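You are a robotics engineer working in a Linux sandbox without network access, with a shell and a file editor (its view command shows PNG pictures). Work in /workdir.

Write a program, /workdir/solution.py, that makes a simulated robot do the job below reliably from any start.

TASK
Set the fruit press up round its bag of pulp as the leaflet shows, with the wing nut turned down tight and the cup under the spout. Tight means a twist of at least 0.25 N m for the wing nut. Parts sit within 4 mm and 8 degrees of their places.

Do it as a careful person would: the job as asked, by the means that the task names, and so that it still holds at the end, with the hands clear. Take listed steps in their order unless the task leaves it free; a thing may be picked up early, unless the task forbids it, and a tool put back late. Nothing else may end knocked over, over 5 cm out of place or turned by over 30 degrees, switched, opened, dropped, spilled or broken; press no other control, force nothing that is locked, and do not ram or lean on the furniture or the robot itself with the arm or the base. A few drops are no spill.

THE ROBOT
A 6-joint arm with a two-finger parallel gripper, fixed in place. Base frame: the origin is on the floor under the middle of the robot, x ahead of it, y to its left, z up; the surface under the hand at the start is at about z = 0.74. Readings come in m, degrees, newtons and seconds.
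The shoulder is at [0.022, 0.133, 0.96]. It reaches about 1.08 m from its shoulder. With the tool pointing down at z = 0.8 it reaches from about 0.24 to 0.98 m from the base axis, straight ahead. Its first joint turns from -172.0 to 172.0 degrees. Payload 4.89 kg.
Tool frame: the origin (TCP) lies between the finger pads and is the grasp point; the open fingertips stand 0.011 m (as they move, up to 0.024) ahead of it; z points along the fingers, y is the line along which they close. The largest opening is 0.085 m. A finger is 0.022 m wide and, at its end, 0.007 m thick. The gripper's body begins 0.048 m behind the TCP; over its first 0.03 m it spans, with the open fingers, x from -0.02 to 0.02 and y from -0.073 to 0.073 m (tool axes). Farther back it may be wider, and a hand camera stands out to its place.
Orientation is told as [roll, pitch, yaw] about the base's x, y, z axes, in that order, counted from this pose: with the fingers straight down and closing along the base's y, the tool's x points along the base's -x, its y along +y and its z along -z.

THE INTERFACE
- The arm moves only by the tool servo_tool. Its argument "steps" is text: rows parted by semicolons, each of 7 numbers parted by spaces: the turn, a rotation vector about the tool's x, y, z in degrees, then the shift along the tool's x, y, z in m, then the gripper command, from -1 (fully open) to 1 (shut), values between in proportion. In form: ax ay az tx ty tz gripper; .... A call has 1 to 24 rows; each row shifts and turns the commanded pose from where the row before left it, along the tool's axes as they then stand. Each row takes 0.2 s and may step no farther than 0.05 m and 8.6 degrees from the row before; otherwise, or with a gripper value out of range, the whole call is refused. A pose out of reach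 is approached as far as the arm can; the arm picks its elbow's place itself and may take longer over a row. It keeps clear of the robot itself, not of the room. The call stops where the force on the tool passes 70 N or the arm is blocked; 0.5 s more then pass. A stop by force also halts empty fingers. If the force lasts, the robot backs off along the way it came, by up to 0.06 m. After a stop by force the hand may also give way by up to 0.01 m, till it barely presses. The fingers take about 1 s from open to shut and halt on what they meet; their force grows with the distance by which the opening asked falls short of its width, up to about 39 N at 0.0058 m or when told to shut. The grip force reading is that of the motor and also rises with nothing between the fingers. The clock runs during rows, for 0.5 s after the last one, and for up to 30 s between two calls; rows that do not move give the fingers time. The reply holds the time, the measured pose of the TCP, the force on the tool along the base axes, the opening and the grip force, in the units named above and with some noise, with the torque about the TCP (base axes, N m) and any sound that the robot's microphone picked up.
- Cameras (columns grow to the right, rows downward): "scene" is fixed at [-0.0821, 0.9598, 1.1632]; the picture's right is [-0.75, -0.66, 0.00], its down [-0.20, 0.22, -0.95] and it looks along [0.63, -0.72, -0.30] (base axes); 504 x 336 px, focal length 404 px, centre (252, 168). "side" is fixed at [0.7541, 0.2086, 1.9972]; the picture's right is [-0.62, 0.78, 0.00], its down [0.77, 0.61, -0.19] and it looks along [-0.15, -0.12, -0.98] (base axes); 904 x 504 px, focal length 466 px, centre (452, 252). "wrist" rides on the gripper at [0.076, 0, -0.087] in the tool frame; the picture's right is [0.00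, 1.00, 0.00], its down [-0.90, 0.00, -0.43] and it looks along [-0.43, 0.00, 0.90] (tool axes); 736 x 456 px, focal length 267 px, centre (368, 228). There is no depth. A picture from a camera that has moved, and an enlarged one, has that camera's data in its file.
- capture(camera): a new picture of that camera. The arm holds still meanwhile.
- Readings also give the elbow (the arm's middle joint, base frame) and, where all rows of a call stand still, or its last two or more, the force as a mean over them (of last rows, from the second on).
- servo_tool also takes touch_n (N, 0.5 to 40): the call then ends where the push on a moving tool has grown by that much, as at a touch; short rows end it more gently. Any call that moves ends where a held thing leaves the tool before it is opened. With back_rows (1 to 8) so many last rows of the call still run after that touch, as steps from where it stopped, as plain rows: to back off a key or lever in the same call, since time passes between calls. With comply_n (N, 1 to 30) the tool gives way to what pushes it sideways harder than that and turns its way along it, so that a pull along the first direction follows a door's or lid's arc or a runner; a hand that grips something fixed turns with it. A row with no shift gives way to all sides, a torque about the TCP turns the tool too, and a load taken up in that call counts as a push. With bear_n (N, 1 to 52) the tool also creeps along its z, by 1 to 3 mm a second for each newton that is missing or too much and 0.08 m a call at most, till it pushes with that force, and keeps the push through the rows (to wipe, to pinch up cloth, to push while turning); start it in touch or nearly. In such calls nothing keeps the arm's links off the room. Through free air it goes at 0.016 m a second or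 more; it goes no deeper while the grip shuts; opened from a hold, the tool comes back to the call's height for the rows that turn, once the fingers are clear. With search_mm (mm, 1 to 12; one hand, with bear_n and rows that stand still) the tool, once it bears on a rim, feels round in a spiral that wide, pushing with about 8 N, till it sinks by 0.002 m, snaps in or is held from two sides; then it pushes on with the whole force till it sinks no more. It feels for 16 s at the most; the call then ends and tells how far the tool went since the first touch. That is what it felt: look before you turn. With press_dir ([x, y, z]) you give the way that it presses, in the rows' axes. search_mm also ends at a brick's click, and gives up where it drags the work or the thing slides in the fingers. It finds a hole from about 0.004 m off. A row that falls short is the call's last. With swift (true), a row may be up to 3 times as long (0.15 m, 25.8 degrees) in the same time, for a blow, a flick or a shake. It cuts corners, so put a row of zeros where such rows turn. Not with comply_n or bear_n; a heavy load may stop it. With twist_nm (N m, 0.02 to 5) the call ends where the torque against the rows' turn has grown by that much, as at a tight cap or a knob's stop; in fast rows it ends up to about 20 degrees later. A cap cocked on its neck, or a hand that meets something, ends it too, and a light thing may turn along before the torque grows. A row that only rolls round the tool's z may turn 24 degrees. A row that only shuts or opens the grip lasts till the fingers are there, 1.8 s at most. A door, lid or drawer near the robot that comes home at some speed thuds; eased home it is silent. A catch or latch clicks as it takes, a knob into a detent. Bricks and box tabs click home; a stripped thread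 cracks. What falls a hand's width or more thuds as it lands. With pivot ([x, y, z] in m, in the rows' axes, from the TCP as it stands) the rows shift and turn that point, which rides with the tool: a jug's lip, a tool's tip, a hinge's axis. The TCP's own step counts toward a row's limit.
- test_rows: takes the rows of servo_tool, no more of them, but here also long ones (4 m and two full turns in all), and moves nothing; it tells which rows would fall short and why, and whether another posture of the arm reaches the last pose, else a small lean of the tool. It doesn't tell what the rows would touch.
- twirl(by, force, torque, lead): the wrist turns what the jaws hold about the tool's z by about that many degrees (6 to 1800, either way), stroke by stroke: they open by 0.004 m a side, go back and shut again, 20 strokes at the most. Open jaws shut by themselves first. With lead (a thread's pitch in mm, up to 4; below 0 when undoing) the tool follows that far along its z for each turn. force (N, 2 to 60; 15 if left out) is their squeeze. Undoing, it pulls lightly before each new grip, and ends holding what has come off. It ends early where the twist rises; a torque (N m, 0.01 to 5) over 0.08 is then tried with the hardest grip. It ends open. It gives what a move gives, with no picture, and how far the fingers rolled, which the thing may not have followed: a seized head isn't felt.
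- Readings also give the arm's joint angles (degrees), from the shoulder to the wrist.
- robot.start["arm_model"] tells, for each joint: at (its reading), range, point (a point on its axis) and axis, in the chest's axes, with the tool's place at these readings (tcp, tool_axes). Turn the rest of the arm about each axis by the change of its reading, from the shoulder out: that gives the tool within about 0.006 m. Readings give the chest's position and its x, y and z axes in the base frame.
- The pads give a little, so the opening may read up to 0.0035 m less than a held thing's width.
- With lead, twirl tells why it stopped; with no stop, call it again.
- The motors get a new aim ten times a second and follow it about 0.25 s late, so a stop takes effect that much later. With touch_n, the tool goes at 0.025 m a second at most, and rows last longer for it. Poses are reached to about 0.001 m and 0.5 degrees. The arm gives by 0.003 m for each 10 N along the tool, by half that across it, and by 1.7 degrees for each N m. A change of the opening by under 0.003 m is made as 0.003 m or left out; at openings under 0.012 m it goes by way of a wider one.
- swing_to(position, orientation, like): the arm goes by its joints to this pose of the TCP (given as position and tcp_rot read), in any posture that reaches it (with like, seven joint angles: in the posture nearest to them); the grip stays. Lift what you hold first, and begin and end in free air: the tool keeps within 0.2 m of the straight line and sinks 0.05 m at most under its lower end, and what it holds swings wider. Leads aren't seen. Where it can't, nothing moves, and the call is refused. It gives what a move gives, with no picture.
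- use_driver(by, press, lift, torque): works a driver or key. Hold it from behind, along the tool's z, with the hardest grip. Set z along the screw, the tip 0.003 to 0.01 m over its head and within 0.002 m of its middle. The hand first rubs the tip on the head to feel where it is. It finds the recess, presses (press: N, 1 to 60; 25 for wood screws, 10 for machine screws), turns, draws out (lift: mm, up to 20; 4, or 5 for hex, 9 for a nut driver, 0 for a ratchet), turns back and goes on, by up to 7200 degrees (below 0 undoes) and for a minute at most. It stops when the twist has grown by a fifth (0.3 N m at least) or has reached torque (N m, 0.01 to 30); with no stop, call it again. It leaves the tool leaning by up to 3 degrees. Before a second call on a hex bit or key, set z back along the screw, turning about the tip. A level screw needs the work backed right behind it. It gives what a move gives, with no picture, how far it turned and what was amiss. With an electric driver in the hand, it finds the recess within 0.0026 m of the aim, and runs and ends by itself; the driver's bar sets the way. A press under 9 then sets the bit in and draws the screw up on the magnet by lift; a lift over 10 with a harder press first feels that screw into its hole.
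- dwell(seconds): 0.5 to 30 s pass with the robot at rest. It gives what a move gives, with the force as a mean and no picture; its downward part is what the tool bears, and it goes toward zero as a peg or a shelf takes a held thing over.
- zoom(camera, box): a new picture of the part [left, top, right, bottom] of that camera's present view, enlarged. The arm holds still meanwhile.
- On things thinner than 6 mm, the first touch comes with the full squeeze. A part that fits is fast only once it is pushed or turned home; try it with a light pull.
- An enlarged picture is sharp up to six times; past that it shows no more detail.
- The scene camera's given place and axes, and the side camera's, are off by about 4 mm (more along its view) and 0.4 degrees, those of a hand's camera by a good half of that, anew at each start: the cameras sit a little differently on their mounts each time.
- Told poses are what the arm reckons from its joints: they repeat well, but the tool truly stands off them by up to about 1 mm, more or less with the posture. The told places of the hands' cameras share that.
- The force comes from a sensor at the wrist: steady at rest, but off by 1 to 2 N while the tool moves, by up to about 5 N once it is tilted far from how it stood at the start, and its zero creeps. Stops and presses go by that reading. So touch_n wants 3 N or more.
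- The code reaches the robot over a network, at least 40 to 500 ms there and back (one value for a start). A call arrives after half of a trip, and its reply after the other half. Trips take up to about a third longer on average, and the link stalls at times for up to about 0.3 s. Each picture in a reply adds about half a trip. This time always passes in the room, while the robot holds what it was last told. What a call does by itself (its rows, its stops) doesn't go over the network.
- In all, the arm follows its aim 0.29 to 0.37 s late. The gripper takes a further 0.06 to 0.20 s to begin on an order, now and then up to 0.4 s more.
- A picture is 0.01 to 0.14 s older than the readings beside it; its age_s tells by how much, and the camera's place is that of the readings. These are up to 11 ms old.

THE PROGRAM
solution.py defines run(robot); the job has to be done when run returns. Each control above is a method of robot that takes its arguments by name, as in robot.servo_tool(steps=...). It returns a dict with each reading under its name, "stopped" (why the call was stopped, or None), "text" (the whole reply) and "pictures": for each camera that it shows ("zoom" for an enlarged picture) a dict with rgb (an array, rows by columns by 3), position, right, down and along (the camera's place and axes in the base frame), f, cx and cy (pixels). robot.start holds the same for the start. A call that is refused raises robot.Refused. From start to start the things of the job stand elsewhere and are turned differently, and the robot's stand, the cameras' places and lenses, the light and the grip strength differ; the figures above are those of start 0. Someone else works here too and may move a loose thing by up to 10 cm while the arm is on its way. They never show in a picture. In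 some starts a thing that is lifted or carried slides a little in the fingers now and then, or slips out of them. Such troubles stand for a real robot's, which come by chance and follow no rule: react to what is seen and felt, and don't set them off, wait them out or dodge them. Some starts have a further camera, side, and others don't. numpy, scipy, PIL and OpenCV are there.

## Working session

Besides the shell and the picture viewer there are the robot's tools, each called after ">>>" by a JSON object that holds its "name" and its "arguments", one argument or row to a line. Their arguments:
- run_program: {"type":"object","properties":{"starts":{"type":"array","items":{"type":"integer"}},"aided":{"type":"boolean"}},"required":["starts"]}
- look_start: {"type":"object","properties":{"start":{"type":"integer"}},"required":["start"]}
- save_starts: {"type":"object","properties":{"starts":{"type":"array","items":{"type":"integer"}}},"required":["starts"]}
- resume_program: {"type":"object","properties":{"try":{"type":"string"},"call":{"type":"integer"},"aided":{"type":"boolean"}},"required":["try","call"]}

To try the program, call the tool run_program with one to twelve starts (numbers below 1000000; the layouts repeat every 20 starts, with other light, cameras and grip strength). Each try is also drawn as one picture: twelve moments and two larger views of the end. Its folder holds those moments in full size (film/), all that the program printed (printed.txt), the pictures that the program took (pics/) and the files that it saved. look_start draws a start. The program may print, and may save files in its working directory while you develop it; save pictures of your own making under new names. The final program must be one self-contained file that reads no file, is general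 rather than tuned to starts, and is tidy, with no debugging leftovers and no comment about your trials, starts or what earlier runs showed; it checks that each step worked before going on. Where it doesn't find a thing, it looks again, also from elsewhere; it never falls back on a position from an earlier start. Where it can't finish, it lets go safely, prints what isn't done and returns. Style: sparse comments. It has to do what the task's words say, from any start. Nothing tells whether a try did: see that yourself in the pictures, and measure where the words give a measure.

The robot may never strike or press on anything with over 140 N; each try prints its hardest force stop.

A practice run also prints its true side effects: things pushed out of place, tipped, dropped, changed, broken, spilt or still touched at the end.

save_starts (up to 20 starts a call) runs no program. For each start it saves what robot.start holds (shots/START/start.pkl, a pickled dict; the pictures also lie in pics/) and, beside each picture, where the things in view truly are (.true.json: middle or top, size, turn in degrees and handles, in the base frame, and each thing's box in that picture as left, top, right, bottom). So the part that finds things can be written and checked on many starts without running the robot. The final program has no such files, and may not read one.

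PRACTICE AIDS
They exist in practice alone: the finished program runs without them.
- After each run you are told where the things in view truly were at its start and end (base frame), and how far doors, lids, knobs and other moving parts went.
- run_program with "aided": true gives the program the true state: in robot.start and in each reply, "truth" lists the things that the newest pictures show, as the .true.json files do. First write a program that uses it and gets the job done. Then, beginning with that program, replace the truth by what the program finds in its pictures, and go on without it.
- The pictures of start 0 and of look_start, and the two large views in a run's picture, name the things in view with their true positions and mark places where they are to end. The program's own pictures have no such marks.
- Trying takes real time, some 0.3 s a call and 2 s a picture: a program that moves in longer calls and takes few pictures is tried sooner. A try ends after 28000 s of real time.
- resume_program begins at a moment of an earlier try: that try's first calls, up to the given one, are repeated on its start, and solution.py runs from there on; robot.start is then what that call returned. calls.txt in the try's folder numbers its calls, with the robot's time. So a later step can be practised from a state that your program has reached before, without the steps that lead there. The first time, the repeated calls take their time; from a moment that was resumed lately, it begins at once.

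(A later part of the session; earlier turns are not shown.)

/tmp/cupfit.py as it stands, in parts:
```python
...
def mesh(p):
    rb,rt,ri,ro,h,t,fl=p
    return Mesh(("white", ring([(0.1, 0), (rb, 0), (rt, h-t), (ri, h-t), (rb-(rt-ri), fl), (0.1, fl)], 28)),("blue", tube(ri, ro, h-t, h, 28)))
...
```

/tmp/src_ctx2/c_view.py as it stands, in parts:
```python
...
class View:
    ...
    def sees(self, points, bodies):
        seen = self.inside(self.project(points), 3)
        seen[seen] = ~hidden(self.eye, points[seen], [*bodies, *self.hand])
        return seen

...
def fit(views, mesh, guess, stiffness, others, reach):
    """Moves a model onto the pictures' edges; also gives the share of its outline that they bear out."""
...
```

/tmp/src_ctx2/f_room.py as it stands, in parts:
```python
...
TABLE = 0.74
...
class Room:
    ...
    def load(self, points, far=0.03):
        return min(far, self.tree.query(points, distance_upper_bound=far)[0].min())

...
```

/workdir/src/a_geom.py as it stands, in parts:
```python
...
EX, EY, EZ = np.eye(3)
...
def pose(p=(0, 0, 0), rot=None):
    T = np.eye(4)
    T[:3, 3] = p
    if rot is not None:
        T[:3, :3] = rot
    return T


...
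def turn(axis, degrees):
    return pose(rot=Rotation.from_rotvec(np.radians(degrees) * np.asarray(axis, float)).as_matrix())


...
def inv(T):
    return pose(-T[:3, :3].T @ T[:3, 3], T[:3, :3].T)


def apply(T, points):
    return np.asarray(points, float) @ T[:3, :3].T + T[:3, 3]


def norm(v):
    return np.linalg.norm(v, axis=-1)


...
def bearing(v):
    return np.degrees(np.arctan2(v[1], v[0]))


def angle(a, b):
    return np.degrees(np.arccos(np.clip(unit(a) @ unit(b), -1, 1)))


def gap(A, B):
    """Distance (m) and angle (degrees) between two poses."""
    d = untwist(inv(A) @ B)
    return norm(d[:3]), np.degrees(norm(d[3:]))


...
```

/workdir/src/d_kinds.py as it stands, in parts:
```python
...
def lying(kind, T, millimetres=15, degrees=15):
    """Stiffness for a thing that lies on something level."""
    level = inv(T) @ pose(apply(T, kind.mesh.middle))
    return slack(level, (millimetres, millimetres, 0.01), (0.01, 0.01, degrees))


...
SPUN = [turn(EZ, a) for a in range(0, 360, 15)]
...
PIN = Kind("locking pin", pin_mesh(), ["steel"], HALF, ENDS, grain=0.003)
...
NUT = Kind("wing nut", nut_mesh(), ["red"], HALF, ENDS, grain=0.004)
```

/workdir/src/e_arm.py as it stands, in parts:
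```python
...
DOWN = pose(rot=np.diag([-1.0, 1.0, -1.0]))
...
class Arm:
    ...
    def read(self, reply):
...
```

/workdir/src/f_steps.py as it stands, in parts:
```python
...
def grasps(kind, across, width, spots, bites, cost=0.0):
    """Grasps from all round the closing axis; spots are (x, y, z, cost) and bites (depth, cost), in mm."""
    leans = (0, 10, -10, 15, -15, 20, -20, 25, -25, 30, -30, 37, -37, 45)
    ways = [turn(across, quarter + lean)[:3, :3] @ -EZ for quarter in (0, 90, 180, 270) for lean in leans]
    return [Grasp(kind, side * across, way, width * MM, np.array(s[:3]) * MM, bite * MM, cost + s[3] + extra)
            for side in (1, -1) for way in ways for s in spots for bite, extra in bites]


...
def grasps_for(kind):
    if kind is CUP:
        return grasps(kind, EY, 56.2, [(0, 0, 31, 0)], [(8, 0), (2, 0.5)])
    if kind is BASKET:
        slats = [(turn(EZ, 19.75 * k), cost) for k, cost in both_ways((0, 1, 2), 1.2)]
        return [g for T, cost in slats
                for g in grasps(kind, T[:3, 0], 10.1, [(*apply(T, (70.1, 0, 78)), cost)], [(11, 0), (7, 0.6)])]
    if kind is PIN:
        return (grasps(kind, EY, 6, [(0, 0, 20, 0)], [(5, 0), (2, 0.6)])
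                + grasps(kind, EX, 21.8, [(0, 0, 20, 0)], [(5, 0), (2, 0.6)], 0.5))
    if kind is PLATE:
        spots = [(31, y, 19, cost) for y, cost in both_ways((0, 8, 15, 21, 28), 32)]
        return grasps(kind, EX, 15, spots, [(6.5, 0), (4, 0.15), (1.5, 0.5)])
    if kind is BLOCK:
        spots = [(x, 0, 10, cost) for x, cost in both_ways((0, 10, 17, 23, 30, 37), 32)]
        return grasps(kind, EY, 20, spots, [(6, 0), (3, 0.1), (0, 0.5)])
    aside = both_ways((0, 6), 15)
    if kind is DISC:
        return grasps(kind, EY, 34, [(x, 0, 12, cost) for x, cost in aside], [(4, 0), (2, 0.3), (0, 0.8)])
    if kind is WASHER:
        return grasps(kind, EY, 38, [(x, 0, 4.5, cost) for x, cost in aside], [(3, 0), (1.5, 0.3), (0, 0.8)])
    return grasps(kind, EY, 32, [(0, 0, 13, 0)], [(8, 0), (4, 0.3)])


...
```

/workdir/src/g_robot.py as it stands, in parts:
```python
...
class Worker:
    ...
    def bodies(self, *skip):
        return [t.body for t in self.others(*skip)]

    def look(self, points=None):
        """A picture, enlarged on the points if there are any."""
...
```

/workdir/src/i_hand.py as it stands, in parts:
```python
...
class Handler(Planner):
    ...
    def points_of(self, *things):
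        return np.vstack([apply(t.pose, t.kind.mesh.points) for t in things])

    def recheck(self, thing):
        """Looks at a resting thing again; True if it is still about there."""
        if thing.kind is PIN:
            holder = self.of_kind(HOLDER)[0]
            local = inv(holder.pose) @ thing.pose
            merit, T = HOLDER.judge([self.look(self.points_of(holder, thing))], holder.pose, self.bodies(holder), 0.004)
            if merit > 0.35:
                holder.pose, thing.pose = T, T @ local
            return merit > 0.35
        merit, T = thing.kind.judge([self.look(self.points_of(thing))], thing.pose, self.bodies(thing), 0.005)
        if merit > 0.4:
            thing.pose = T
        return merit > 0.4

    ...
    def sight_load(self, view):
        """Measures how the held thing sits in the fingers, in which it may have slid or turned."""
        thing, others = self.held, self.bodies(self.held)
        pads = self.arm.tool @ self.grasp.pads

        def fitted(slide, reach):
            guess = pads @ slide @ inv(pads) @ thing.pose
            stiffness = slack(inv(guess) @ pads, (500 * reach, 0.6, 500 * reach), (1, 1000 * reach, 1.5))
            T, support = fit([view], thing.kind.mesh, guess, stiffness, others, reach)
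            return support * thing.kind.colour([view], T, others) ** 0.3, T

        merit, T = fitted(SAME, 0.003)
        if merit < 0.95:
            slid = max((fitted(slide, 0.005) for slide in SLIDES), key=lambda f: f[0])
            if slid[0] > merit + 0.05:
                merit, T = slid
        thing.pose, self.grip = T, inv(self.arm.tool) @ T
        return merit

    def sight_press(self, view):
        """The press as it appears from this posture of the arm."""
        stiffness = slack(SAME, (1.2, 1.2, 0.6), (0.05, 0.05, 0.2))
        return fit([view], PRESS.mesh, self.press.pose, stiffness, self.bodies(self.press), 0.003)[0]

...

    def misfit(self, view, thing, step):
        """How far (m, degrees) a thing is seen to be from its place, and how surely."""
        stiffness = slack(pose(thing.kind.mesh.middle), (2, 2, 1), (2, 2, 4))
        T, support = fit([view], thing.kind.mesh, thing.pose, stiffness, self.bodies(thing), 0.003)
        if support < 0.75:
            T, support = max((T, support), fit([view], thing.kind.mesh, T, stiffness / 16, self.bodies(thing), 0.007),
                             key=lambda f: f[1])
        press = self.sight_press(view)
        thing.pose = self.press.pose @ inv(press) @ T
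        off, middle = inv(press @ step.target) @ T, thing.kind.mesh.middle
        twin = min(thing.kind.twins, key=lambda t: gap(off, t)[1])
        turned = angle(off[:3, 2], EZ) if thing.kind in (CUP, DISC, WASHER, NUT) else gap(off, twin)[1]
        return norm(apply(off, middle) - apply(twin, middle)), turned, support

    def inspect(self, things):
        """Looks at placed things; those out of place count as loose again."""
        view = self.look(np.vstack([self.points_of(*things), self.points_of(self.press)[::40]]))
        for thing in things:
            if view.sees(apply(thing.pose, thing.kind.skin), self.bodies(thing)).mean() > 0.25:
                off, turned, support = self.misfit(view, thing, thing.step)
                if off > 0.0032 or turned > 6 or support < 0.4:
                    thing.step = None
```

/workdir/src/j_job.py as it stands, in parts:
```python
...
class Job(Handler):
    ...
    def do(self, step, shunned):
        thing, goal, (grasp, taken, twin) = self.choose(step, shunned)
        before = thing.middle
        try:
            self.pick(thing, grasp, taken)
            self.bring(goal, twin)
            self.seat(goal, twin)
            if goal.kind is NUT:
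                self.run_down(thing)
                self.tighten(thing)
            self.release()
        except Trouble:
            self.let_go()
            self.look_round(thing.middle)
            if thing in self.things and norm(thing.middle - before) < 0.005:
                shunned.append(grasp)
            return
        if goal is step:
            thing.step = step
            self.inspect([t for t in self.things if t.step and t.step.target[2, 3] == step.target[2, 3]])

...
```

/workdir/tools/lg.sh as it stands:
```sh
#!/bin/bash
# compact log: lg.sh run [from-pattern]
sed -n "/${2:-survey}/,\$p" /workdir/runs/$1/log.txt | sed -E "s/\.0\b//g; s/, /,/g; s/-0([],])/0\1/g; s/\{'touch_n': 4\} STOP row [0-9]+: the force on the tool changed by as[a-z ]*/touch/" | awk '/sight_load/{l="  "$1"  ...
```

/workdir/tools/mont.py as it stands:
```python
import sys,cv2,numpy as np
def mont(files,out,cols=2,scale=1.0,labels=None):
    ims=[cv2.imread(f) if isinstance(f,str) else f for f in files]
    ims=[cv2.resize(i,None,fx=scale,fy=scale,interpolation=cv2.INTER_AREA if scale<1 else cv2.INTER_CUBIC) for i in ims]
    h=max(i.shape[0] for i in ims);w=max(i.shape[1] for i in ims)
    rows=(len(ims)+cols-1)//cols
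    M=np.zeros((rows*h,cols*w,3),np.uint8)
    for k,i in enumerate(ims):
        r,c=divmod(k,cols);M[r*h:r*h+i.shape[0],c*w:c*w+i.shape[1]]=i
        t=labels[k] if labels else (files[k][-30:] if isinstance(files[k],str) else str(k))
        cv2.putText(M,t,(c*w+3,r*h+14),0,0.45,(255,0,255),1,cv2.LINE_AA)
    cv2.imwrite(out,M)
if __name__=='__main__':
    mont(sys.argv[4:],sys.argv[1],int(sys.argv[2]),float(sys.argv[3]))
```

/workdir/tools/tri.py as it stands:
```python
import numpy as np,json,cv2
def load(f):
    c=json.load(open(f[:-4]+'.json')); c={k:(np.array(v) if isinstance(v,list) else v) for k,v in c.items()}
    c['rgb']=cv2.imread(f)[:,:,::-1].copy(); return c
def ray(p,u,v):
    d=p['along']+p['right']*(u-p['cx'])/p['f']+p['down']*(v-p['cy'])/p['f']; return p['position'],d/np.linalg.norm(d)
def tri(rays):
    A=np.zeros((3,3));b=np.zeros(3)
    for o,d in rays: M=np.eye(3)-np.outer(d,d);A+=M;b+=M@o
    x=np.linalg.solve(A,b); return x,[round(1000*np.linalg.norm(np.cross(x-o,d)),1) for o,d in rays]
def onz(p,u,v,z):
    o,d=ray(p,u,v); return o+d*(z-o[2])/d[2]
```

View /workdir/v/m.png

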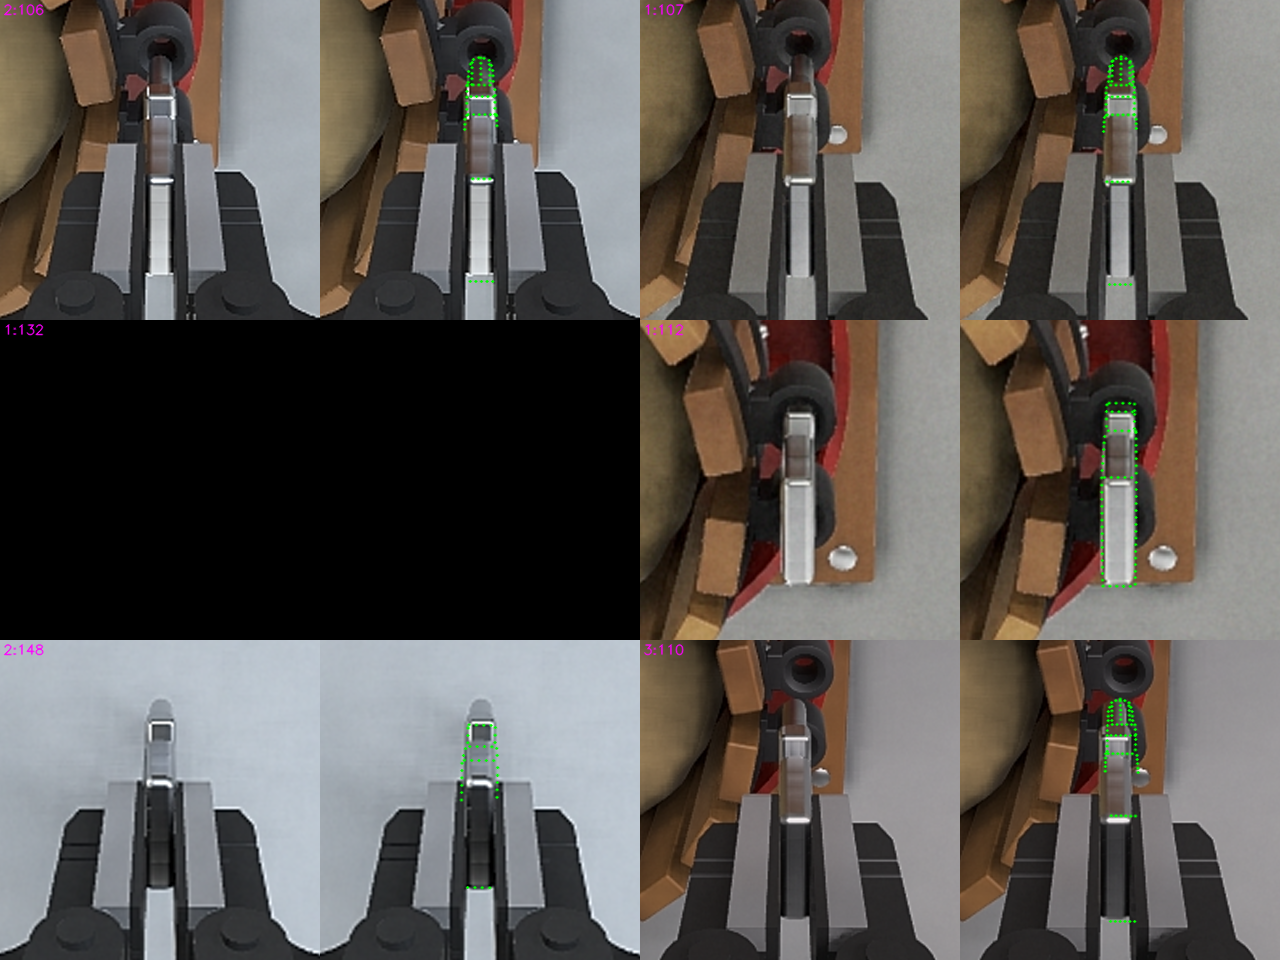

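```bash
cd /workdir && cat > tools/slides.py <<'E'
# slides.py runs... : true in-hand changes, true moves of resting things, stops and sounds
exec(open('/workdir/tools/dev.py').read())
def tool(r): return pose(r['position'],Rotation.from_euler('xyz',r['tcp_rot'],degrees=True).as_matrix())@DOWN
for run in sys.argv[1:]:
    d=pickle.load(open(f'/workdir/runs/{run}/rec.pkl','rb')); truth=d['start'].get('truth'); held=None; out=[]; T=None; seen={}
    for n,(name,k,r) in enumerate(d['calls'],1):
        if name=='servo_tool':
            T=tool(r); cmd=float(k['steps'].split()[-1])
            if cmd>.99 and held is None and r['width']>.003:
                x=min(truth,key=lambda x:norm(x['centre']-apply(T,(0,0,.02)))); held=(x['name'],apply(inv(T),x['centre']),T[2,:3].copy(),n,r['clock'],x['tilt']); last=np.zeros(3); lt=0
            if cmd<.99: held=None
            if r['stopped'] and 'changed' not in r['stopped'] and 'torque' not in r['stopped']: out.append(f"{n} t{r['clock']:.0f} STOP {r['stopped'][:60]} held {held and held[0]} since {held and round(r['clock']-held[4],1)} z{r['position'][2]-.74:.3f} w{r['width']}")
        snd=[l for l in r['text'].split('\n') if 'sound' in l or 'hear' in l or 'thud' in l]
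        if snd: out.append(f'{n} {snd}')
        if name in('zoom','capture') and r.get('truth'):
            truth=r['truth']
            if held:
                c=[x for x in truth if x['name']==held[0]]
                if not c: continue
                x=min(c,key=lambda x:norm(x['centre']-apply(T,held[1]))); e=(apply(inv(T),x['centre'])-held[1])*1000; dt=x['tilt']-angle(T[2,:3],held[2])
                if norm(e-last)>2.6 or abs(dt-lt)>3.5 and held[5]==0: out.append(f"{n} {held[0]} (gripped at {held[3]}, {r['clock']-held[4]:.0f}s ago) slid {np.round(e).tolist()} tilt {x['tilt']} ({dt:+.0f})"); last=e; lt=dt
    print(run); print('\n'.join('  '+o for o in out[:7]))
E
python3 tools/slides.py 013_start{1,2,3,12,13,17}; for k in 3 12 13 17; do echo "# $k"; tools/lg.sh 013_start$k "== .* left pin" 130 | head -14; done
```

```text
013_start1

013_start2

# 3
== 98 left pin
  98 plan w6 at[0,0,20] bite5 lean 0/0 0.0s
  102 recheck True [-0.3,0.1,0][0,0,0]
  112 L0.78[0.5,-1.3,0.8][-0.6,-11.3,0.6]T[-3,1,1]tilt1 P[-0.1,-0.8,-0.2][0,0,-3.7] low 19.5
  116 L0.75[0.6,-1.1,0.8][-0.9,-11.4,0.6]T[-3,1,1]tilt11 P[0,-0.8,-0.2][0,0,-3.7] low 19.4
  120 L0.77[0.6,-0.9,0.5][-0.7,-11.6,0.4]T[-3,1,1]tilt11 P[-0.3,-0.8,0][0,0,-4.1] low 19.1
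  124 L0.73[0.9,-1.1,0.4][-0.7,-11.7,0.3]T[-3,1,1]tilt11 P[0,-0.7,0][0,0,-4] low 19.6
  128 L0.73[0.8,-1.2,0.2][-0.9,-11.6,0.4]T[-3,2,0]tilt11 P[-0.3,-0.5,0.1][0,0,-4.2] low 19.4
  132 L0.74[0.8,-1.1,0][-1.1,-12,0.5]T[-3,1,1]tilt12 P[-0.2,-0.7,0.1][0,0,-4.1] low 19.7
  136 L0.74[0.9,-1.2,0.3][-1.6,-11.8,0.5]T[-3,1,0]tilt12 P[-0.2,-0.4,0.1][0,0,-4.3] low 19.7
  140 L0.74[0.7,-1,0.1][-1.7,-11.4,0.3]T[-3,1,0]tilt12 P[-0.2,-0.6,0][0,0,-4] low 19.8
  144 L0.75[0.9,-1.1,0.3][-1.9,-11.6,0.2]T[-3,1,0]tilt11 P[-0.1,-0.5,0.1][0,0,-4.3] low 1.5
  149 misfit 3.5 3.5 0.86 at[1.4,-80.8,148.4] T[-5,1,-2]tilt0
== 149 left pin
# 12
== 91 left pin
  91 plan w6 at[0,0,20] bite5 lean 0/0 0.0s
  96 recheck True [0.2,1.8,0][0,0,0]
  107 L0.68[-1,-0.4,-0.4][-0.1,0.5,-0.3]T[-1,1,1]tilt1 P[0.6,-0.3,-0.1][0,0,-1.1] low -0.4
  112 misfit 0.8 1.4 0.86 at[0.6,-83.6,146.3] T[-1,1,0]tilt0
== 112 right pin
  112 plan w6 at[0,0,20] bite5 lean 0/0 0.0s
  116 recheck True [-0.4,0.1,0][0,0,-0.2]
  126 L0.71[0.4,-0.5,-0.2][0.6,0.4,-1]T[0,1,0]tilt0 P[-0.3,-0.1,0][0,0,-1.5] low -0.7
  131 misfit 6.4 1.2 0.69 at[-0.6,-87.7,141.9] T[-2,-4,4]tilt0
  131 misfit 1 2.1 0.83 at[-0.2,83.2,145.9] T[1,0,0]tilt0
== 131 left pin
  131 plan w21.8 at[0,0,20] bite5 lean 0/0 0.1s
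  134 recheck False [0,0,0][0,0,0]
# 13
== 90 left pin
  90 plan w6 at[0,0,20] bite5 lean 0/0 0.0s
  95 recheck True [0.3,-0.7,0][0,0,0.2]
  106 L0.76[-1.7,-0.4,5.9][-0.2,11.2,0]T[2,0,6]tilt1 P[2,-0.9,0][0,0,-2.1] low 14.3
  110 L0.74[-5.6,-0.3,5.4][-0.3,11.8,0.3]T[-2,3,5]tilt11 P[2,-0.8,-0.1][0,0,-2.4] low 0.2
  115 misfit 1.8 3.7 0.75 at[1.8,-83.4,147.1] T[1,1,-1]tilt0
== 115 right pin
  115 plan w6 at[0,0,20] bite5 lean 0/0 0.0s
  120 recheck True [0.2,0.6,0][0,0,-0.1]
  129 L0.71[1.6,-0.5,-0.4][-0.1,-12.9,-0.6]T[0,2,0]tilt0 P[0.3,-0.2,-0.4][0,0,-3] low 20.8
  133 L0.72[1.4,-0.3,-0.8][0,-12.6,-0.4]T[0,1,0]tilt13 P[0.3,0,-0.3][0,0,-3] low 16.3
  137 L0.67[1.7,-0.2,-0.5][0,-12.8,-0.2]T[-1,1,0]tilt13 P[-0.3,0,-0.4][0,0,-3.6] low 21.2
  141 L0.67[1.8,-0.5,-0.5][0.2,-12.9,-0.5]T[0,2,0]tilt13 P[-0.4,0.3,-0.4][0,0,-3.8] low 16.1
  145 L0.70[1.8,-0.5,-0.6][0.2,-12.8,-0.5]T[-1,1,1]tilt13 P[-0.5,0.1,-0.4][0,0,-3.9] low 16.2
# 17
== 90 left pin
  90 plan w6 at[0,0,20] bite5 lean 0/0 0.0s
  94 recheck True [-0.9,-1.1,0][0,0,0.1]
  105 L0.78[5,0.1,-0.5][-1.2,-9.1,0]T[4,0,-1]tilt1 P[-0.1,-0.8,-0.1][0,0,-0.6] low 4.5
  109 L0.76[3.7,0.3,5][-1.5,-1.2,0.6]T[6,0,3]tilt9 P[0.1,-1.3,-0.2][0,0,0.8] low -4
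  114 misfit 4.4 2 0.81 at[-0.7,-84.9,142.7] T[3,0,3]tilt0
== 114 left pin
  114 plan w6 at[0,0,20] bite2 lean 1/0 0.1s
  117 recheck True [9.3,-3.8,-0.1][0,0,-0.9]
  127 L0.80[6.9,0.6,-2.3][0.3,-9.3,0.2]T[-1,-1,2]tilt10 P[-1.2,0.3,-0.2][0,0,2.1] low 0.6
  132 misfit 1.9 4.8 0.82 at[1.6,-82.7,147.2] T[-5,-1,-1]tilt0
== 132 right pin
  132 plan w6 at[0,0,20] bite5 lean 0/0 0.0s
  137 recheck True [4.4,-0.8,0][0,0,0.8]Traceback (most recent call last):
  File "/workdir/tools/slides.py", line 21, in <module>
    if norm(e-last)>2.6 or abs(dt-lt)>3.5 and held[5]==0: out.append(f"{n} {held[0]} (gripped at {held[3]}, {r['clock']-held[4]:.0f}s ago) slid {np.round(e).tolist()} tilt {x['tilt']} ({dt:+.0f})"); last=e; lt=dt
                                                                                                             ~^^^^^^^^^
KeyError: 'clock'
```

```bash
cd /workdir && sed -i "s/{r\['clock'\]-held\[4\]:.0f}s ago/{now-held[4]:.0f}s ago/; s/T=tool(r); cmd/T=tool(r); now=r['clock']; cmd/" tools/slides.py && python3 tools/slides.py 013_start{1,2,3,12,13,17} | cut -c1-140; python3 tools/crop.py pin 32 4 2:95 17:94 12:96 13:95
```

```text
013_start1

013_start2

013_start3
  176 locking pin (gripped at 171, 5s ago) slid [-0.0, -3.0, -1.0] tilt 4 (-2)
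  202 locking pin (gripped at 197, 5s ago) slid [-1.0, -3.0, -1.0] tilt 1 (+1)
  248 locking pin (gripped at 243, 5s ago) slid [0.0, 3.0, -0.0] tilt 1 (+0)
013_start12
  84 basket half (gripped at 78, 17s ago) slid [0.0, 1.0, -3.0] tilt 4 (+4)
  173 locking pin (gripped at 168, 6s ago) slid [-1.0, 3.0, -1.0] tilt 0 (-0)
013_start13
  83 basket half (gripped at 77, 20s ago) slid [-1.0, -1.0, -2.0] tilt 3 (+3)
  127 locking pin (gripped at 122, 8s ago) slid [0.0, -3.0, 0.0] tilt 0 (-0)
013_start17
  67 basket half (gripped at 60, 17s ago) slid [-0.0, -2.0, -2.0] tilt 3 (+1)
  125 locking pin (gripped at 120, 6s ago) slid [-0.0, -3.0, -1.0] tilt 1 (+1)
```

View /workdir/v/m.png

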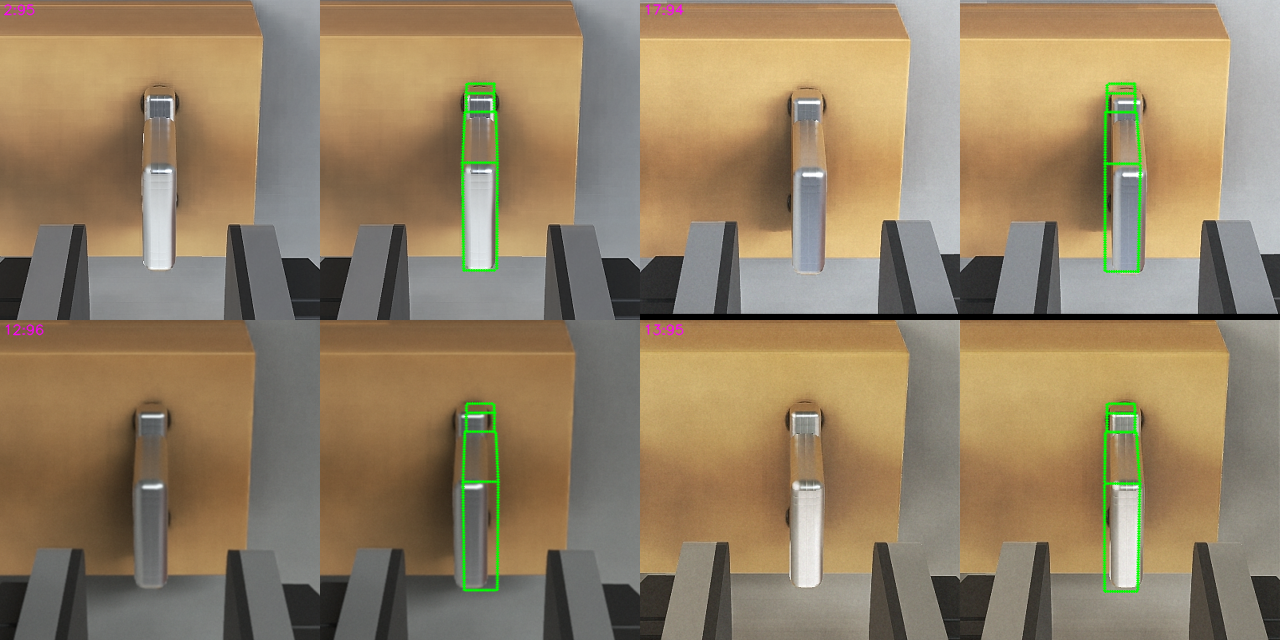

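```bash
cd /workdir && python3 - <<'E'
def sub(f,a,b,n=1):
    s=open(f).read(); assert a in s,(f,a); open(f,'w').write(s.replace(a,b,n))
sub('src/i_hand.py','        if thing.kind is PIN:\n            holder','        if thing.kind is PIN and abs(thing.pose[2, 3] - TABLE - 0.025) < 0.003:\n            holder')
sub('src/i_hand.py','if merit < 0.95:','if merit < 0.0:')
sub('src/f_steps.py','''(grasps(kind, EY, 6, [(0, 0, 20, 0)], [(5, 0), (2, 0.6)])
                + grasps(kind, EX, 21.8, [(0, 0, 20, 0)], [(5, 0), (2, 0.6)], 0.5))''','''(grasps(kind, EX, 21.8, [(0, 0, 20, 0)], [(5, 0), (2, 0.6)])
                + grasps(kind, EY, 6, [(0, 0, 20, 0)], [(5, 0), (2, 0.6)], 2.5))''')
s=open('src/i_hand.py').read()
a=s.index('    def misfit('); 
s=s[:a]+'''    def misfit(self, view, thing, step):
        """How far (m, degrees) a thing is seen to be from its place, taken to rest level in it, and how surely."""
        press = self.sight_press(view)
        place, middle = press @ step.target, thing.kind.mesh.middle
        off = inv(place) @ thing.pose
        twin = min(thing.kind.twins, key=lambda t: gap(off, t)[1])
        spun = thing.kind.twins is SPUN or thing.kind is NUT
        guess = place @ (turn(EZ, bearing(off[:3, 0])) if spun else twin)
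        guess[:2, 3] += (thing.middle - apply(guess, middle))[:2]
        T, support = fit([view], thing.kind.mesh, guess, lying(thing.kind, guess, 3, 4), self.bodies(thing), 0.004)
        if support > 0.5:
            thing.pose = self.press.pose @ inv(press) @ T
        off = inv(place) @ T
        return norm(apply(off, middle) - apply(twin, middle)), 0 if spun else gap(off, twin)[1], support

    def inspect(self, things):
        """Looks at placed things; those out of place count as loose again."""
        view = self.look(np.vstack([self.points_of(*things), self.points_of(self.press)[::40]]))
        for thing in things:
            if view.sees(apply(thing.pose, thing.kind.skin), self.bodies(thing)).mean() > 0.2:
                off, turned, support = self.misfit(view, thing, thing.step)
                if off > 0.0034 or turned > 6.5 or support < 0.4:
                    thing.step = None
'''
open('src/i_hand.py','w').write(s)
sub('src/j_job.py','''            self.inspect([t for t in self.things if t.step and t.step.target[2, 3] == step.target[2, 3]])''','''            self.inspect([t for t in self.things if t.step and norm(t.step.target[:3, 3] - step.target[:3, 3]) < 0.06
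                          and t.step.target[2, 3] == step.target[2, 3]])''')
sub('tools/lg.sh',"/sight_load/{l=","/sight_load/{if(l2)print l2; l2=\"\"; l=")
E
python3 tools/build.py tools/x_trace.py; python3 tools/runmock.py 1;  tools/brief.sh /tmp/mock1/log.txt | sed -n 5,6p
```

```text
troubles: 0
1 done 14 t638 calls273 pics76 real45 (np.float64(-0.0035), 'wing nut', 266)
92 left pin plan w21.8 at[0, 0, 20] bite5 lean 0/0 0.0s 
112 right pin plan w21.8 at[0, 0, 20] bite5 lean 0/0 0.0s 
```

>>> {"name": "run_program", "arguments": {
  "starts": [1,2,3,13,17,12],
  "aided": true
}}

```text
start 1: the program ran to its end; ended at 678 s after 268 calls; force stops 0; side effects: none; picture: runs/014_start1/film.png
truly, at the start (base frame, m): basket half middle [0.711, 0.294, 0.784], turned 66.0 degrees; locking pin middle [0.457, -0.206, 0.769], turned -95.0 degrees; half moon plate middle [0.639, -0.204, 0.753], turned -101.0 degrees; basket half middle [0.561, 0.269, 0.784], turned -92.0 degrees; locking pin middle [0.461, -0.163, 0.769], turned -95.0 degrees; half moon plate middle [0.545, -0.18, 0.753], turned -86.0 degrees; press block middle [0.413, -0.395, 0.75], turned -76.0 degrees; press block middle [0.557, -0.335, 0.75], turned -176.0 degrees; press block middle [0.504, -0.409, 0.75], turned 117.0 degrees; press block middle [0.702, -0.341, 0.75], turned 70.0 degrees; pressure disc middle [0.6, 0.463, 0.749], turned 94.0 degrees; thrust washer middle [0.687, -0.451, 0.744], turned 173.0 degrees; enamel cup middle [0.622, 0.577, 0.761], turned 98.0 degrees; wing nut middle [0.41, 0.316, 0.753], turned 66.0 degrees
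truly, at the end (base frame, m): basket half middle [0.711, 0.294, 0.784], turned 66.0 degrees; locking pin middle [0.457, -0.206, 0.769], turned -95.0 degrees; half moon plate middle [0.639, -0.204, 0.753], turned -101.0 degrees; basket half middle [0.561, 0.269, 0.784], turned -92.0 degrees; locking pin middle [0.461, -0.163, 0.769], turned -95.0 degrees; half moon plate middle [0.545, -0.18, 0.753], turned -86.0 degrees; press block middle [0.413, -0.395, 0.75], turned -76.0 degrees; press block middle [0.557, -0.335, 0.75], turned -176.0 degrees; press block middle [0.504, -0.409, 0.75], turned 117.0 degrees; press block middle [0.702, -0.341, 0.75], turned 70.0 degrees; pressure disc middle [0.6, 0.463, 0.749], turned 94.0 degrees; thrust washer middle [0.687, -0.451, 0.744], turned 173.0 degrees; enamel cup middle [0.473, 0.532, 0.761], turned 102.0 degrees; wing nut middle [0.41, 0.316, 0.753], turned 66.0 degrees
EXC the {step.name} doesn't get into its place")
<run_path>.Trouble: the cup doesn't get into its place

troubles: 8

start 2: the program ran to its end; ended at 939 s after 441 calls; force stops 0; side effects: none; picture: runs/014_start2/film.png
truly, at the start (base frame, m): basket half middle [0.914, 0.241, 0.784], turned 90.0 degrees; locking pin middle [0.541, -0.182, 0.769], turned -89.0 degrees; half moon plate middle [0.767, -0.121, 0.753], turned -12.0 degrees; basket half middle [0.697, 0.298, 0.784], turned -61.0 degrees; locking pin middle [0.54, -0.138, 0.769], turned -89.0 degrees; half moon plate middle [0.64, -0.142, 0.753], turned -94.0 degrees; press block middle [0.555, -0.269, 0.75], turned -96.0 degrees; press block middle [0.629, -0.336, 0.75], turned -64.0 degrees; press block middle [0.722, -0.361, 0.75], turned -86.0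 degrees; press block middle [0.766, -0.217, 0.75], turned 148.0 degrees; pressure disc middle [0.749, 0.513, 0.749], turned 162.0 degrees; thrust washer middle [0.799, -0.434, 0.744], turned 21.0 degrees; enamel cup middle [0.585, 0.511, 0.761], turned -57.0 degrees; wing nut middle [0.555, 0.281, 0.753], turned -111.0 degrees
truly, at the end (base frame, m): basket half middle [0.69, 0.05, 0.85], turned 90.0 degrees; locking pin middle [0.73, -0.033, 0.886], turned -87.0 degrees; half moon plate middle [0.763, 0.049, 0.873], turned -94.0 degrees; basket half middle [0.769, 0.051, 0.85], turned -90.0 degrees; locking pin middle [0.73, 0.134, 0.886], turned 94.0 degrees; half moon plate middle [0.697, 0.05, 0.873], turned 90.0 degrees; press block middle [0.73, 0.025, 0.896], turned 0.0 degrees; press block middle [0.754, 0.049, 0.916], turned 90.0 degrees; press block middle [0.705, 0.05, 0.916], turned 89.0 degrees; press block middle [0.73, 0.075, 0.896], turned 180.0 degrees; pressure disc middle [0.73, 0.05, 0.935], turned 130.0 degrees; thrust washer middle [0.729, 0.05, 0.948], turned 54.0 degrees; enamel cup middle [0.58, 0.05, 0.771], turned -99.0 degrees; wing nut middle [0.73, 0.05, 0.966], turned 120.0 degrees; pin holder middle [0.54, -0.16, 0.752], turned -89.0 degrees
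troubles: 0

start 3: the program ran to its end; ended at 958 s after 443 calls; force stops 0; side effects: none; picture: runs/014_start3/film.png
truly, at the start (base frame, m): basket half middle [0.85, 0.228, 0.784], turned -52.0 degrees; locking pin middle [0.609, -0.214, 0.769], turned -93.0 degrees; half moon plate middle [0.856, -0.154, 0.753], turned -55.0 degrees; basket half middle [0.7, 0.22, 0.784], turned -91.0 degrees; locking pin middle [0.611, -0.17, 0.769], turned -93.0 degrees; half moon plate middle [0.72, -0.214, 0.753], turned -103.0 degrees; press block middle [0.882, -0.33, 0.75], turned -32.0 degrees; press block middle [0.666, -0.345, 0.75], turned -79.0 degrees; press block middle [0.725, -0.491, 0.75], turned -50.0 degrees; press block middle [0.796, -0.38, 0.75], turned -77.0 degrees; pressure disc middle [0.752, 0.396, 0.749], turned 103.0 degrees; thrust washer middle [0.583, -0.282, 0.744], turned 145.0 degrees; enamel cup middle [0.745, 0.486, 0.761], turned -164.0 degrees; wing nut middle [0.602, 0.364, 0.753], turned 70.0 degrees; pin holder middle [0.61, -0.192, 0.752], turned -93.0 degrees
truly, at the end (base frame, m): basket half middle [0.741, 0.0, 0.85], turned 90.0 degrees; locking pin middle [0.778, -0.083, 0.886], turned -90.0 degrees; half moon plate middle [0.812, 0.0, 0.873], turned -90.0 degrees; basket half middle [0.819, 0.0, 0.85], turned -91.0 degrees; locking pin middle [0.781, 0.083, 0.886], turned 92.0 degrees; half moon plate middle [0.748, 0.001, 0.873], turned 89.0 degrees; press block middle [0.778, 0.025, 0.896], turned -1.0 degrees; press block middle [0.78, -0.024, 0.896], turned 0.0 degrees; press block middle [0.754, -0.001, 0.916], turned 89.0 degrees; press block middle [0.804, 0.001, 0.916], turned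 -91.0 degrees; pressure disc middle [0.78, 0.001, 0.935], turned 65.0 degrees; thrust washer middle [0.779, 0.0, 0.948], turned 173.0 degrees; enamel cup middle [0.63, 0.001, 0.771], turned 164.0 degrees; wing nut middle [0.78, 0.0, 0.966], turned -70.0 degrees; pin holder middle [0.61, -0.192, 0.752], turned -93.0 degrees
troubles: 0

start 13: the program ran to its end; ended at 1060 s after 462 calls; force stops 0; side effects: none; picture: runs/014_start13/film.png
truly, at the start (base frame, m): basket half middle [0.71, -0.476, 0.784], turned -134.0 degrees; locking pin middle [0.139, -0.484, 0.769], turned -141.0 degrees; half moon plate middle [0.302, -0.613, 0.753], turned -144.0 degrees; basket half middle [0.572, -0.225, 0.784], turned -139.0 degrees; locking pin middle [0.173, -0.456, 0.769], turned -141.0 degrees; half moon plate middle [0.199, -0.558, 0.753], turned -142.0 degrees; press block middle [-0.005, -0.649, 0.75], turned -10.0 degrees; press block middle [0.194, -0.778, 0.75], turned -154.0 degrees; press block middle [0.063, -0.739, 0.75], turned -18.0 degrees; press block middle [0.361, -0.541, 0.75], turned 136.0 degrees; pressure disc middle [0.755, -0.103, 0.749], turned -109.0 degrees; thrust washer middle [0.105, -0.626, 0.744], turned -161.0 degrees; enamel cup middle [0.626, 0.002, 0.761], turned 139.0 degrees; wing nut middle [0.498, -0.157, 0.753], turned 69.0 degrees
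truly, at the end (base frame, m): basket half middle [0.417, -0.418, 0.85], turned 46.0 degrees; locking pin middle [0.386, -0.505, 0.886], turned -139.0 degrees; half moon plate middle [0.467, -0.468, 0.873], turned -136.0 degrees; basket half middle [0.471, -0.474, 0.85], turned -135.0 degrees; locking pin middle [0.502, -0.386, 0.886], turned 44.0 degrees; half moon plate middle [0.423, -0.423, 0.873], turned 45.0 degrees; press block middle [0.429, -0.429, 0.916], turned 45.0 degrees; press block middle [0.427, -0.464, 0.896], turned -45.0 degrees; press block middle [0.463, -0.463, 0.916], turned 45.0 degrees; press block middle [0.463, -0.428, 0.896], turned 135.0 degrees; pressure disc middle [0.445, -0.446, 0.935], turned -154.0 degrees; thrust washer middle [0.445, -0.445, 0.948], turned -129.0 degrees; enamel cup middle [0.34, -0.339, 0.771], turned 94.0 degrees; wing nut middle [0.446, -0.445, 0.966], turned -84.0 degrees; pin holder middle [0.156, -0.47, 0.752], turned -141.0 degrees
troubles: 0

start 17: the program ran to its end; ended at 1216 s after 534 calls; force stops 0; side effects: none; picture: runs/014_start17/film.png
truly, at the start (base frame, m): basket half middle [0.709, 0.287, 0.784], turned -130.0 degrees; locking pin middle [0.477, -0.184, 0.769], turned -88.0 degrees; half moon plate middle [0.693, -0.154, 0.753], turned 98.0 degrees; basket half middle [0.537, 0.325, 0.784], turned -94.0 degrees; locking pin middle [0.476, -0.14, 0.769], turned -88.0 degrees; half moon plate middle [0.584, -0.149, 0.753], turned -79.0 degrees; press block middle [0.461, -0.428, 0.75], turned -72.0 degrees; press block middle [0.74, -0.294, 0.75], turned -75.0 degrees; press block middle [0.53, -0.302, 0.75], turned -63.0 degrees; press block middle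 [0.729, -0.394, 0.75], turned -168.0 degrees; pressure disc middle [0.698, 0.515, 0.749], turned 154.0 degrees; thrust washer middle [0.551, -0.442, 0.744], turned 54.0 degrees; enamel cup middle [0.554, 0.504, 0.761], turned -57.0 degrees; wing nut middle [0.438, 0.217, 0.753], turned 96.0 degrees; pin holder middle [0.477, -0.162, 0.752], turned -88.0 degrees
truly, at the end (base frame, m): basket half middle [0.67, 0.051, 0.85], turned -89.0 degrees; locking pin middle [0.632, -0.034, 0.886], turned -89.0 degrees; half moon plate middle [0.598, 0.05, 0.873], turned 91.0 degrees; basket half middle [0.591, 0.049, 0.85], turned 91.0 degrees; locking pin middle [0.629, 0.133, 0.886], turned 92.0 degrees; half moon plate middle [0.664, 0.049, 0.873], turned -89.0 degrees; press block middle [0.606, 0.05, 0.916], turned 91.0 degrees; press block middle [0.628, 0.075, 0.896], turned 0.0 degrees; press block middle [0.631, 0.025, 0.896], turned 0.0 degrees; press block middle [0.654, 0.051, 0.916], turned -89.0 degrees; pressure disc middle [0.63, 0.05, 0.935], turned 106.0 degrees; thrust washer middle [0.63, 0.05, 0.948], turned 98.0 degrees; enamel cup middle [0.48, 0.05, 0.771], turned -103.0 degrees; wing nut middle [0.63, 0.05, 0.968], turned -1.0 degrees
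EXC d.name} is found that can be gripped")
<run_path>.Trouble: no wing nut is found that can be gripped

troubles: 2

start 12: the program ran to its end; ended at 1136 s after 464 calls; force stops 0; side effects: none; picture: runs/014_start12/film.png
truly, at the start (base frame, m): basket half middle [0.894, 0.359, 0.784], turned -161.0 degrees; locking pin middle [0.598, -0.103, 0.769], turned -108.0 degrees; half moon plate middle [0.869, -0.093, 0.753], turned -92.0 degrees; basket half middle [0.713, 0.337, 0.784], turned -78.0 degrees; locking pin middle [0.611, -0.061, 0.769], turned -108.0 degrees; half moon plate middle [0.748, -0.11, 0.753], turned -63.0 degrees; press block middle [0.578, -0.271, 0.75], turned 95.0 degrees; press block middle [0.742, -0.356, 0.75], turned 72.0 degrees; press block middle [0.646, -0.293, 0.75], turned 52.0 degrees; press block middle [0.844, -0.298, 0.75], turned 95.0 degrees; pressure disc middle [0.907, 0.525, 0.749], turned 159.0 degrees; thrust washer middle [0.744, -0.23, 0.744], turned -39.0 degrees; enamel cup middle [0.615, 0.488, 0.761], turned 31.0 degrees; wing nut middle [0.594, 0.305, 0.753], turned -101.0 degrees
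truly, at the end (base frame, m): basket half middle [0.741, 0.099, 0.85], turned 90.0 degrees; locking pin middle [0.779, 0.015, 0.886], turned -91.0 degrees; half moon plate middle [0.748, 0.1, 0.873], turned 90.0 degrees; basket half middle [0.819, 0.099, 0.85], turned -90.0 degrees; locking pin middle [0.78, 0.182, 0.886], turned -92.0 degrees; half moon plate middle [0.812, 0.099, 0.873], turned -90.0 degrees; press block middle [0.804, 0.1, 0.916], turned -90.0 degrees; press block middle [0.756, 0.101, 0.916], turned -90.0 degrees; press block middle [0.78, 0.076, 0.896], turned 0.0 degrees; press block middle [0.781, 0.124, 0.896], turned 0.0 degrees; pressure disc middle [0.779, 0.101, 0.935], turned -130.0 degrees; thrust washer middle [0.78, 0.101, 0.948], turned -9.0 degrees; enamel cup middle [0.631, 0.1, 0.771], turned 1.0 degrees; wing nut middle [0.78, 0.1, 0.966], turned 122.0 degrees
EXC d.name} is found that can be gripped")
<run_path>.Trouble: no wing nut is found that can be gripped

troubles: 3
```

```bash
cd /workdir; python3 tools/slides.py 014_start{1,2,3,12,13,17} | cut -c1-140; tools/lg.sh 014_start1 survey 150 | head -22; for k in 17 12; do echo "# $k"; tools/lg.sh 014_start$k "== .* wing" 130 | head -34; done
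```

```text
014_start1
  54 enamel cup (gripped at 48, 18s ago) slid [0.0, -3.0, -1.0] tilt 0 (-0)
  87 enamel cup (gripped at 79, 20s ago) slid [0.0, -3.0, -1.0] tilt 1 (-0)
  125 enamel cup (gripped at 119, 18s ago) slid [0.0, -3.0, -1.0] tilt 0 (-0)
  155 enamel cup (gripped at 149, 17s ago) slid [0.0, -3.0, -1.0] tilt 0 (-0)
  185 enamel cup (gripped at 179, 17s ago) slid [0.0, -3.0, -1.0] tilt 0 (-0)
  216 enamel cup (gripped at 210, 17s ago) slid [0.0, -2.0, -1.0] tilt 0 (-0)
  250 enamel cup (gripped at 244, 17s ago) slid [1.0, -3.0, -0.0] tilt 0 (-0)
014_start2

014_start3

014_start12
  67 basket half (gripped at 62, 14s ago) slid [0.0, -1.0, -2.0] tilt 3 (+3)
  280 pressure disc (gripped at 274, 13s ago) slid [-1.0, -0.0, 1.0] tilt 4 (+4)
  282 pressure disc (gripped at 274, 16s ago) slid [-1.0, -0.0, 1.0] tilt 1 (-1)
  450 t1110 STOP stopped in row 3: the held thing left the tool; the commande held None since None z0.242 w0.0605
014_start13
  204 press block (gripped at 199, 11s ago) slid [0.0, -3.0, -3.0] tilt 7 (-10)
014_start17
  63 basket half (gripped at 58, 12s ago) slid [-0.0, -2.0, -2.0] tilt 3 (+3)
  121 locking pin (gripped at 116, 8s ago) slid [-0.0, -4.0, 0.0] tilt 0 (-0)
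  141 half moon plate (gripped at 134, 15s ago) slid [-1.0, -3.0, 1.0] tilt 0 (-0)
  41 survey missing [] mount [-0.3,-2.1,3.7][0.1,0.1,0.1] press [633.5,50.8,740.1] -0.3 leaf 1
== 41 cup
  41 plan w56.2 at[0,0,31] bite8 lean 0/0 0.1s
  46 recheck True [0.9,2.6,0][0,0,-0.5]
  ! 57 move Trouble the arm stopped in row 11: the force on the tool changed by as much as was asked; the commanded pose now lies on the row
  65 L0.95[0.8,-2.7,0][0.2,-0.2,0]T[-3,2,0]tilt0 P[0,0,0][0,0,0] low 0.1
  72 review gone [] new [] missing []
== 72 cup
  72 plan w56.2 at[0,0,31] bite8 lean 0/0 0.0s
  76 recheck True [-0.4,-0.4,0][0,0,-0.2]
  ! 88 move Trouble the arm stopped in row 11: the force on the tool changed by as much as was asked; the commanded pose now lies on the row
  96 L0.95[0.1,-3,0.2][0.9,0.5,0.2]T[-4,1,-1]tilt1 P[0,0,0][0,0,0] low 0.8
  103 review gone [] new [] missing []
== 103 cup
  103 plan w56.2 at[0,0,31] bite8 lean 0/0 0.0s
  107 recheck False [0,0,0][0,0,0]
  112 review gone ['cup'] new [('cup',[545,595,761])] missing []
== 112 cup
  112 plan w56.2 at[0,0,31] bite8 lean 0/0 0.0s
  116 recheck True [1.8,2.3,0][0,0,0.2]
  ! 128 move Trouble the arm stopped in row 10: the force on the tool changed by as much as was asked; the commanded pose now lies on the row
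  136 L0.95[0.1,-2.7,-0.5][0.2,-0.2,0.5]T[-3,2,0]tilt0 P[0,0,0][0,0,0] low 0.7
# 17
== 289 wing nut
  289 plan w32 at[0,0,13] bite8 lean 0/0 0.0s
  293 recheck True [1.4,0.6,0][0,0,0.5]
  304 L0.93[3.1,0.7,-0.4][0.5,2,-0.1]T[1,0,0]tilt0 P[-0.1,0.1,-0.2][0,0,0] low 13.6
  314 straddle nut[-1.2,-0.6,223.3] w48.5 j-9
  323 straddle nut[-0.4,0.6,222.8] w48.5 j-9.2
  332 straddle nut[-0.8,-0.6,221.3] w48.5 j-9.3
  341 straddle nut[-1.4,0,220.8] w48.5 j-8.9
  350 straddle nut[-0.4,0.3,220] w48.5 j-9
  359 straddle nut[-1.5,0.4,218.7] w48.5 j-9.1
  368 straddle nut[-0.6,-0.3,217.8] w48.5 j-8.4
  377 straddle nut[-1.2,0.5,216.7] w48.5 j-8.7
  386 straddle nut[-1,-0.1,215.9] w48.5 j-8
  396 straddle nut[-0.8,-0.5,216.1] w48.5 j175.4
  404 straddle nut[-0.7,2.6,216.4] w48.1 j175.3
  412 straddle nut[-0.8,3.9,216.4] w47.7 j175.5
  420 straddle nut[0.2,6,216.3] w47.7 j175.3
  428 straddle nut[0.7,9.9,216.1] w48.5 j175.1
  436 straddle nut[1.3,13.4,216.4] w48.1 j175.2
  444 straddle nut[2.7,15.4,216.4] w48.1 j175.2
  453 straddle nut[2.5,18.2,216.6] w48.5 j175.1
  462 straddle nut[3.4,22.1,216.5] w48.1 j175.2
  471 straddle nut[4.3,26.3,216.7] w47.7 j175.2
  480 straddle nut[5.1,30.7,216.8] w48.1 j175.4
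  490 straddle nut[6.1,35.7,216.8] w47.7 j175.1
  500 straddle nut[7.4,40.1,217] w48.1 j175.3
  510 straddle nut[9.1,44.3,217.4] w48.1 j175.5
  520 straddle nut[11.5,48.9,217.4] w48.1 j175.4
  ! 521 run_down Trouble the wing nut doesn't run down
  532 review gone [] new [] missing ['wing nut']
  533 review gone [] new [] missing ['wing nut']
  534 review gone [] new [] missing ['wing nut']
== 534 wing nut
  ! 534 choose Trouble no wing nut is found that can be gripped
# 12
== 305 wing nut
  305 plan w32 at[0,0,13] bite8 lean 0/0 0.0s
  309 recheck True [-1.1,-1.2,0][0,0,-0.1]
  318 L0.90[0,-1,-0.8][-0.7,0.1,0.1]T[0,1,-1]tilt0 P[-0.1,0.3,-0.3][0,0,0] low 14.1
  328 straddle nut[0.3,-0.3,224.3] w48.4 j-10.1
  337 straddle nut[-0.7,0,223.3] w48.4 j-9.8
  346 straddle nut[0.9,0.1,222.5] w48.4 j-9.4
  355 straddle nut[0.5,1.3,221.2] w48.4 j-9.5
  364 straddle nut[-0.2,-0.3,220.4] w48.4 j-9.3
  373 straddle nut[-0.2,0.2,219.5] w48.4 j-9.9
  382 straddle nut[-0.3,0.2,218.7] w48.4 j-9
  391 straddle nut[0.3,0,217.5] w48.4 j-9.5
  400 straddle nut[0.1,0.5,216.6] w48.4 j-9.7
  409 straddle nut[0.4,0.5,215.6] w48.4 j-9.8
  418 straddle nut[-0.4,-0.1,214.4] w48.4 j-9.9
  427 straddle nut[1.1,1.2,213.6] w48.4 j-10.3
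    429 t1066 {'twist_nm': 0.15} STOP row 6: the torque grew by the amount asked; the c z 243.4 F [2.9,-0.3,-1.1] M [0.1,-0.01,-0.
  435 straddle nut[0.6,1.1,213.6] w60.5 j-163.8
    450 t1110 {} STOP row 3: the held thing left the tool; the commande z 242.3 F [-0.7,-0.5,-0.1] M [0.07,-0.12,-0.02] w 60.5
  ! 450 move Trouble the arm stopped in row 3: the held thing left the tool; the commanded pose is now the measured one
  457 review gone ['wing nut'] new [] missing ['wing nut']
  460 review gone [] new [] missing ['wing nut']
  464 review gone [] new [('wing nut',[834,-9,753])] missing []
== 464 wing nut
  464 plan none wing nut 0.8s
  464 plan none spare place 1.3s
  464 plan none spare place 1.4s
  ! 464 choose Trouble no wing nut is found that can be gripped
Traceback (most recent call last):
  File "solution.py",line 1616,in run
    try: job.work()
         ~~~~~~~~^^
  File "solution.py",line 1544,in work
    self.do(step,shunned)
```

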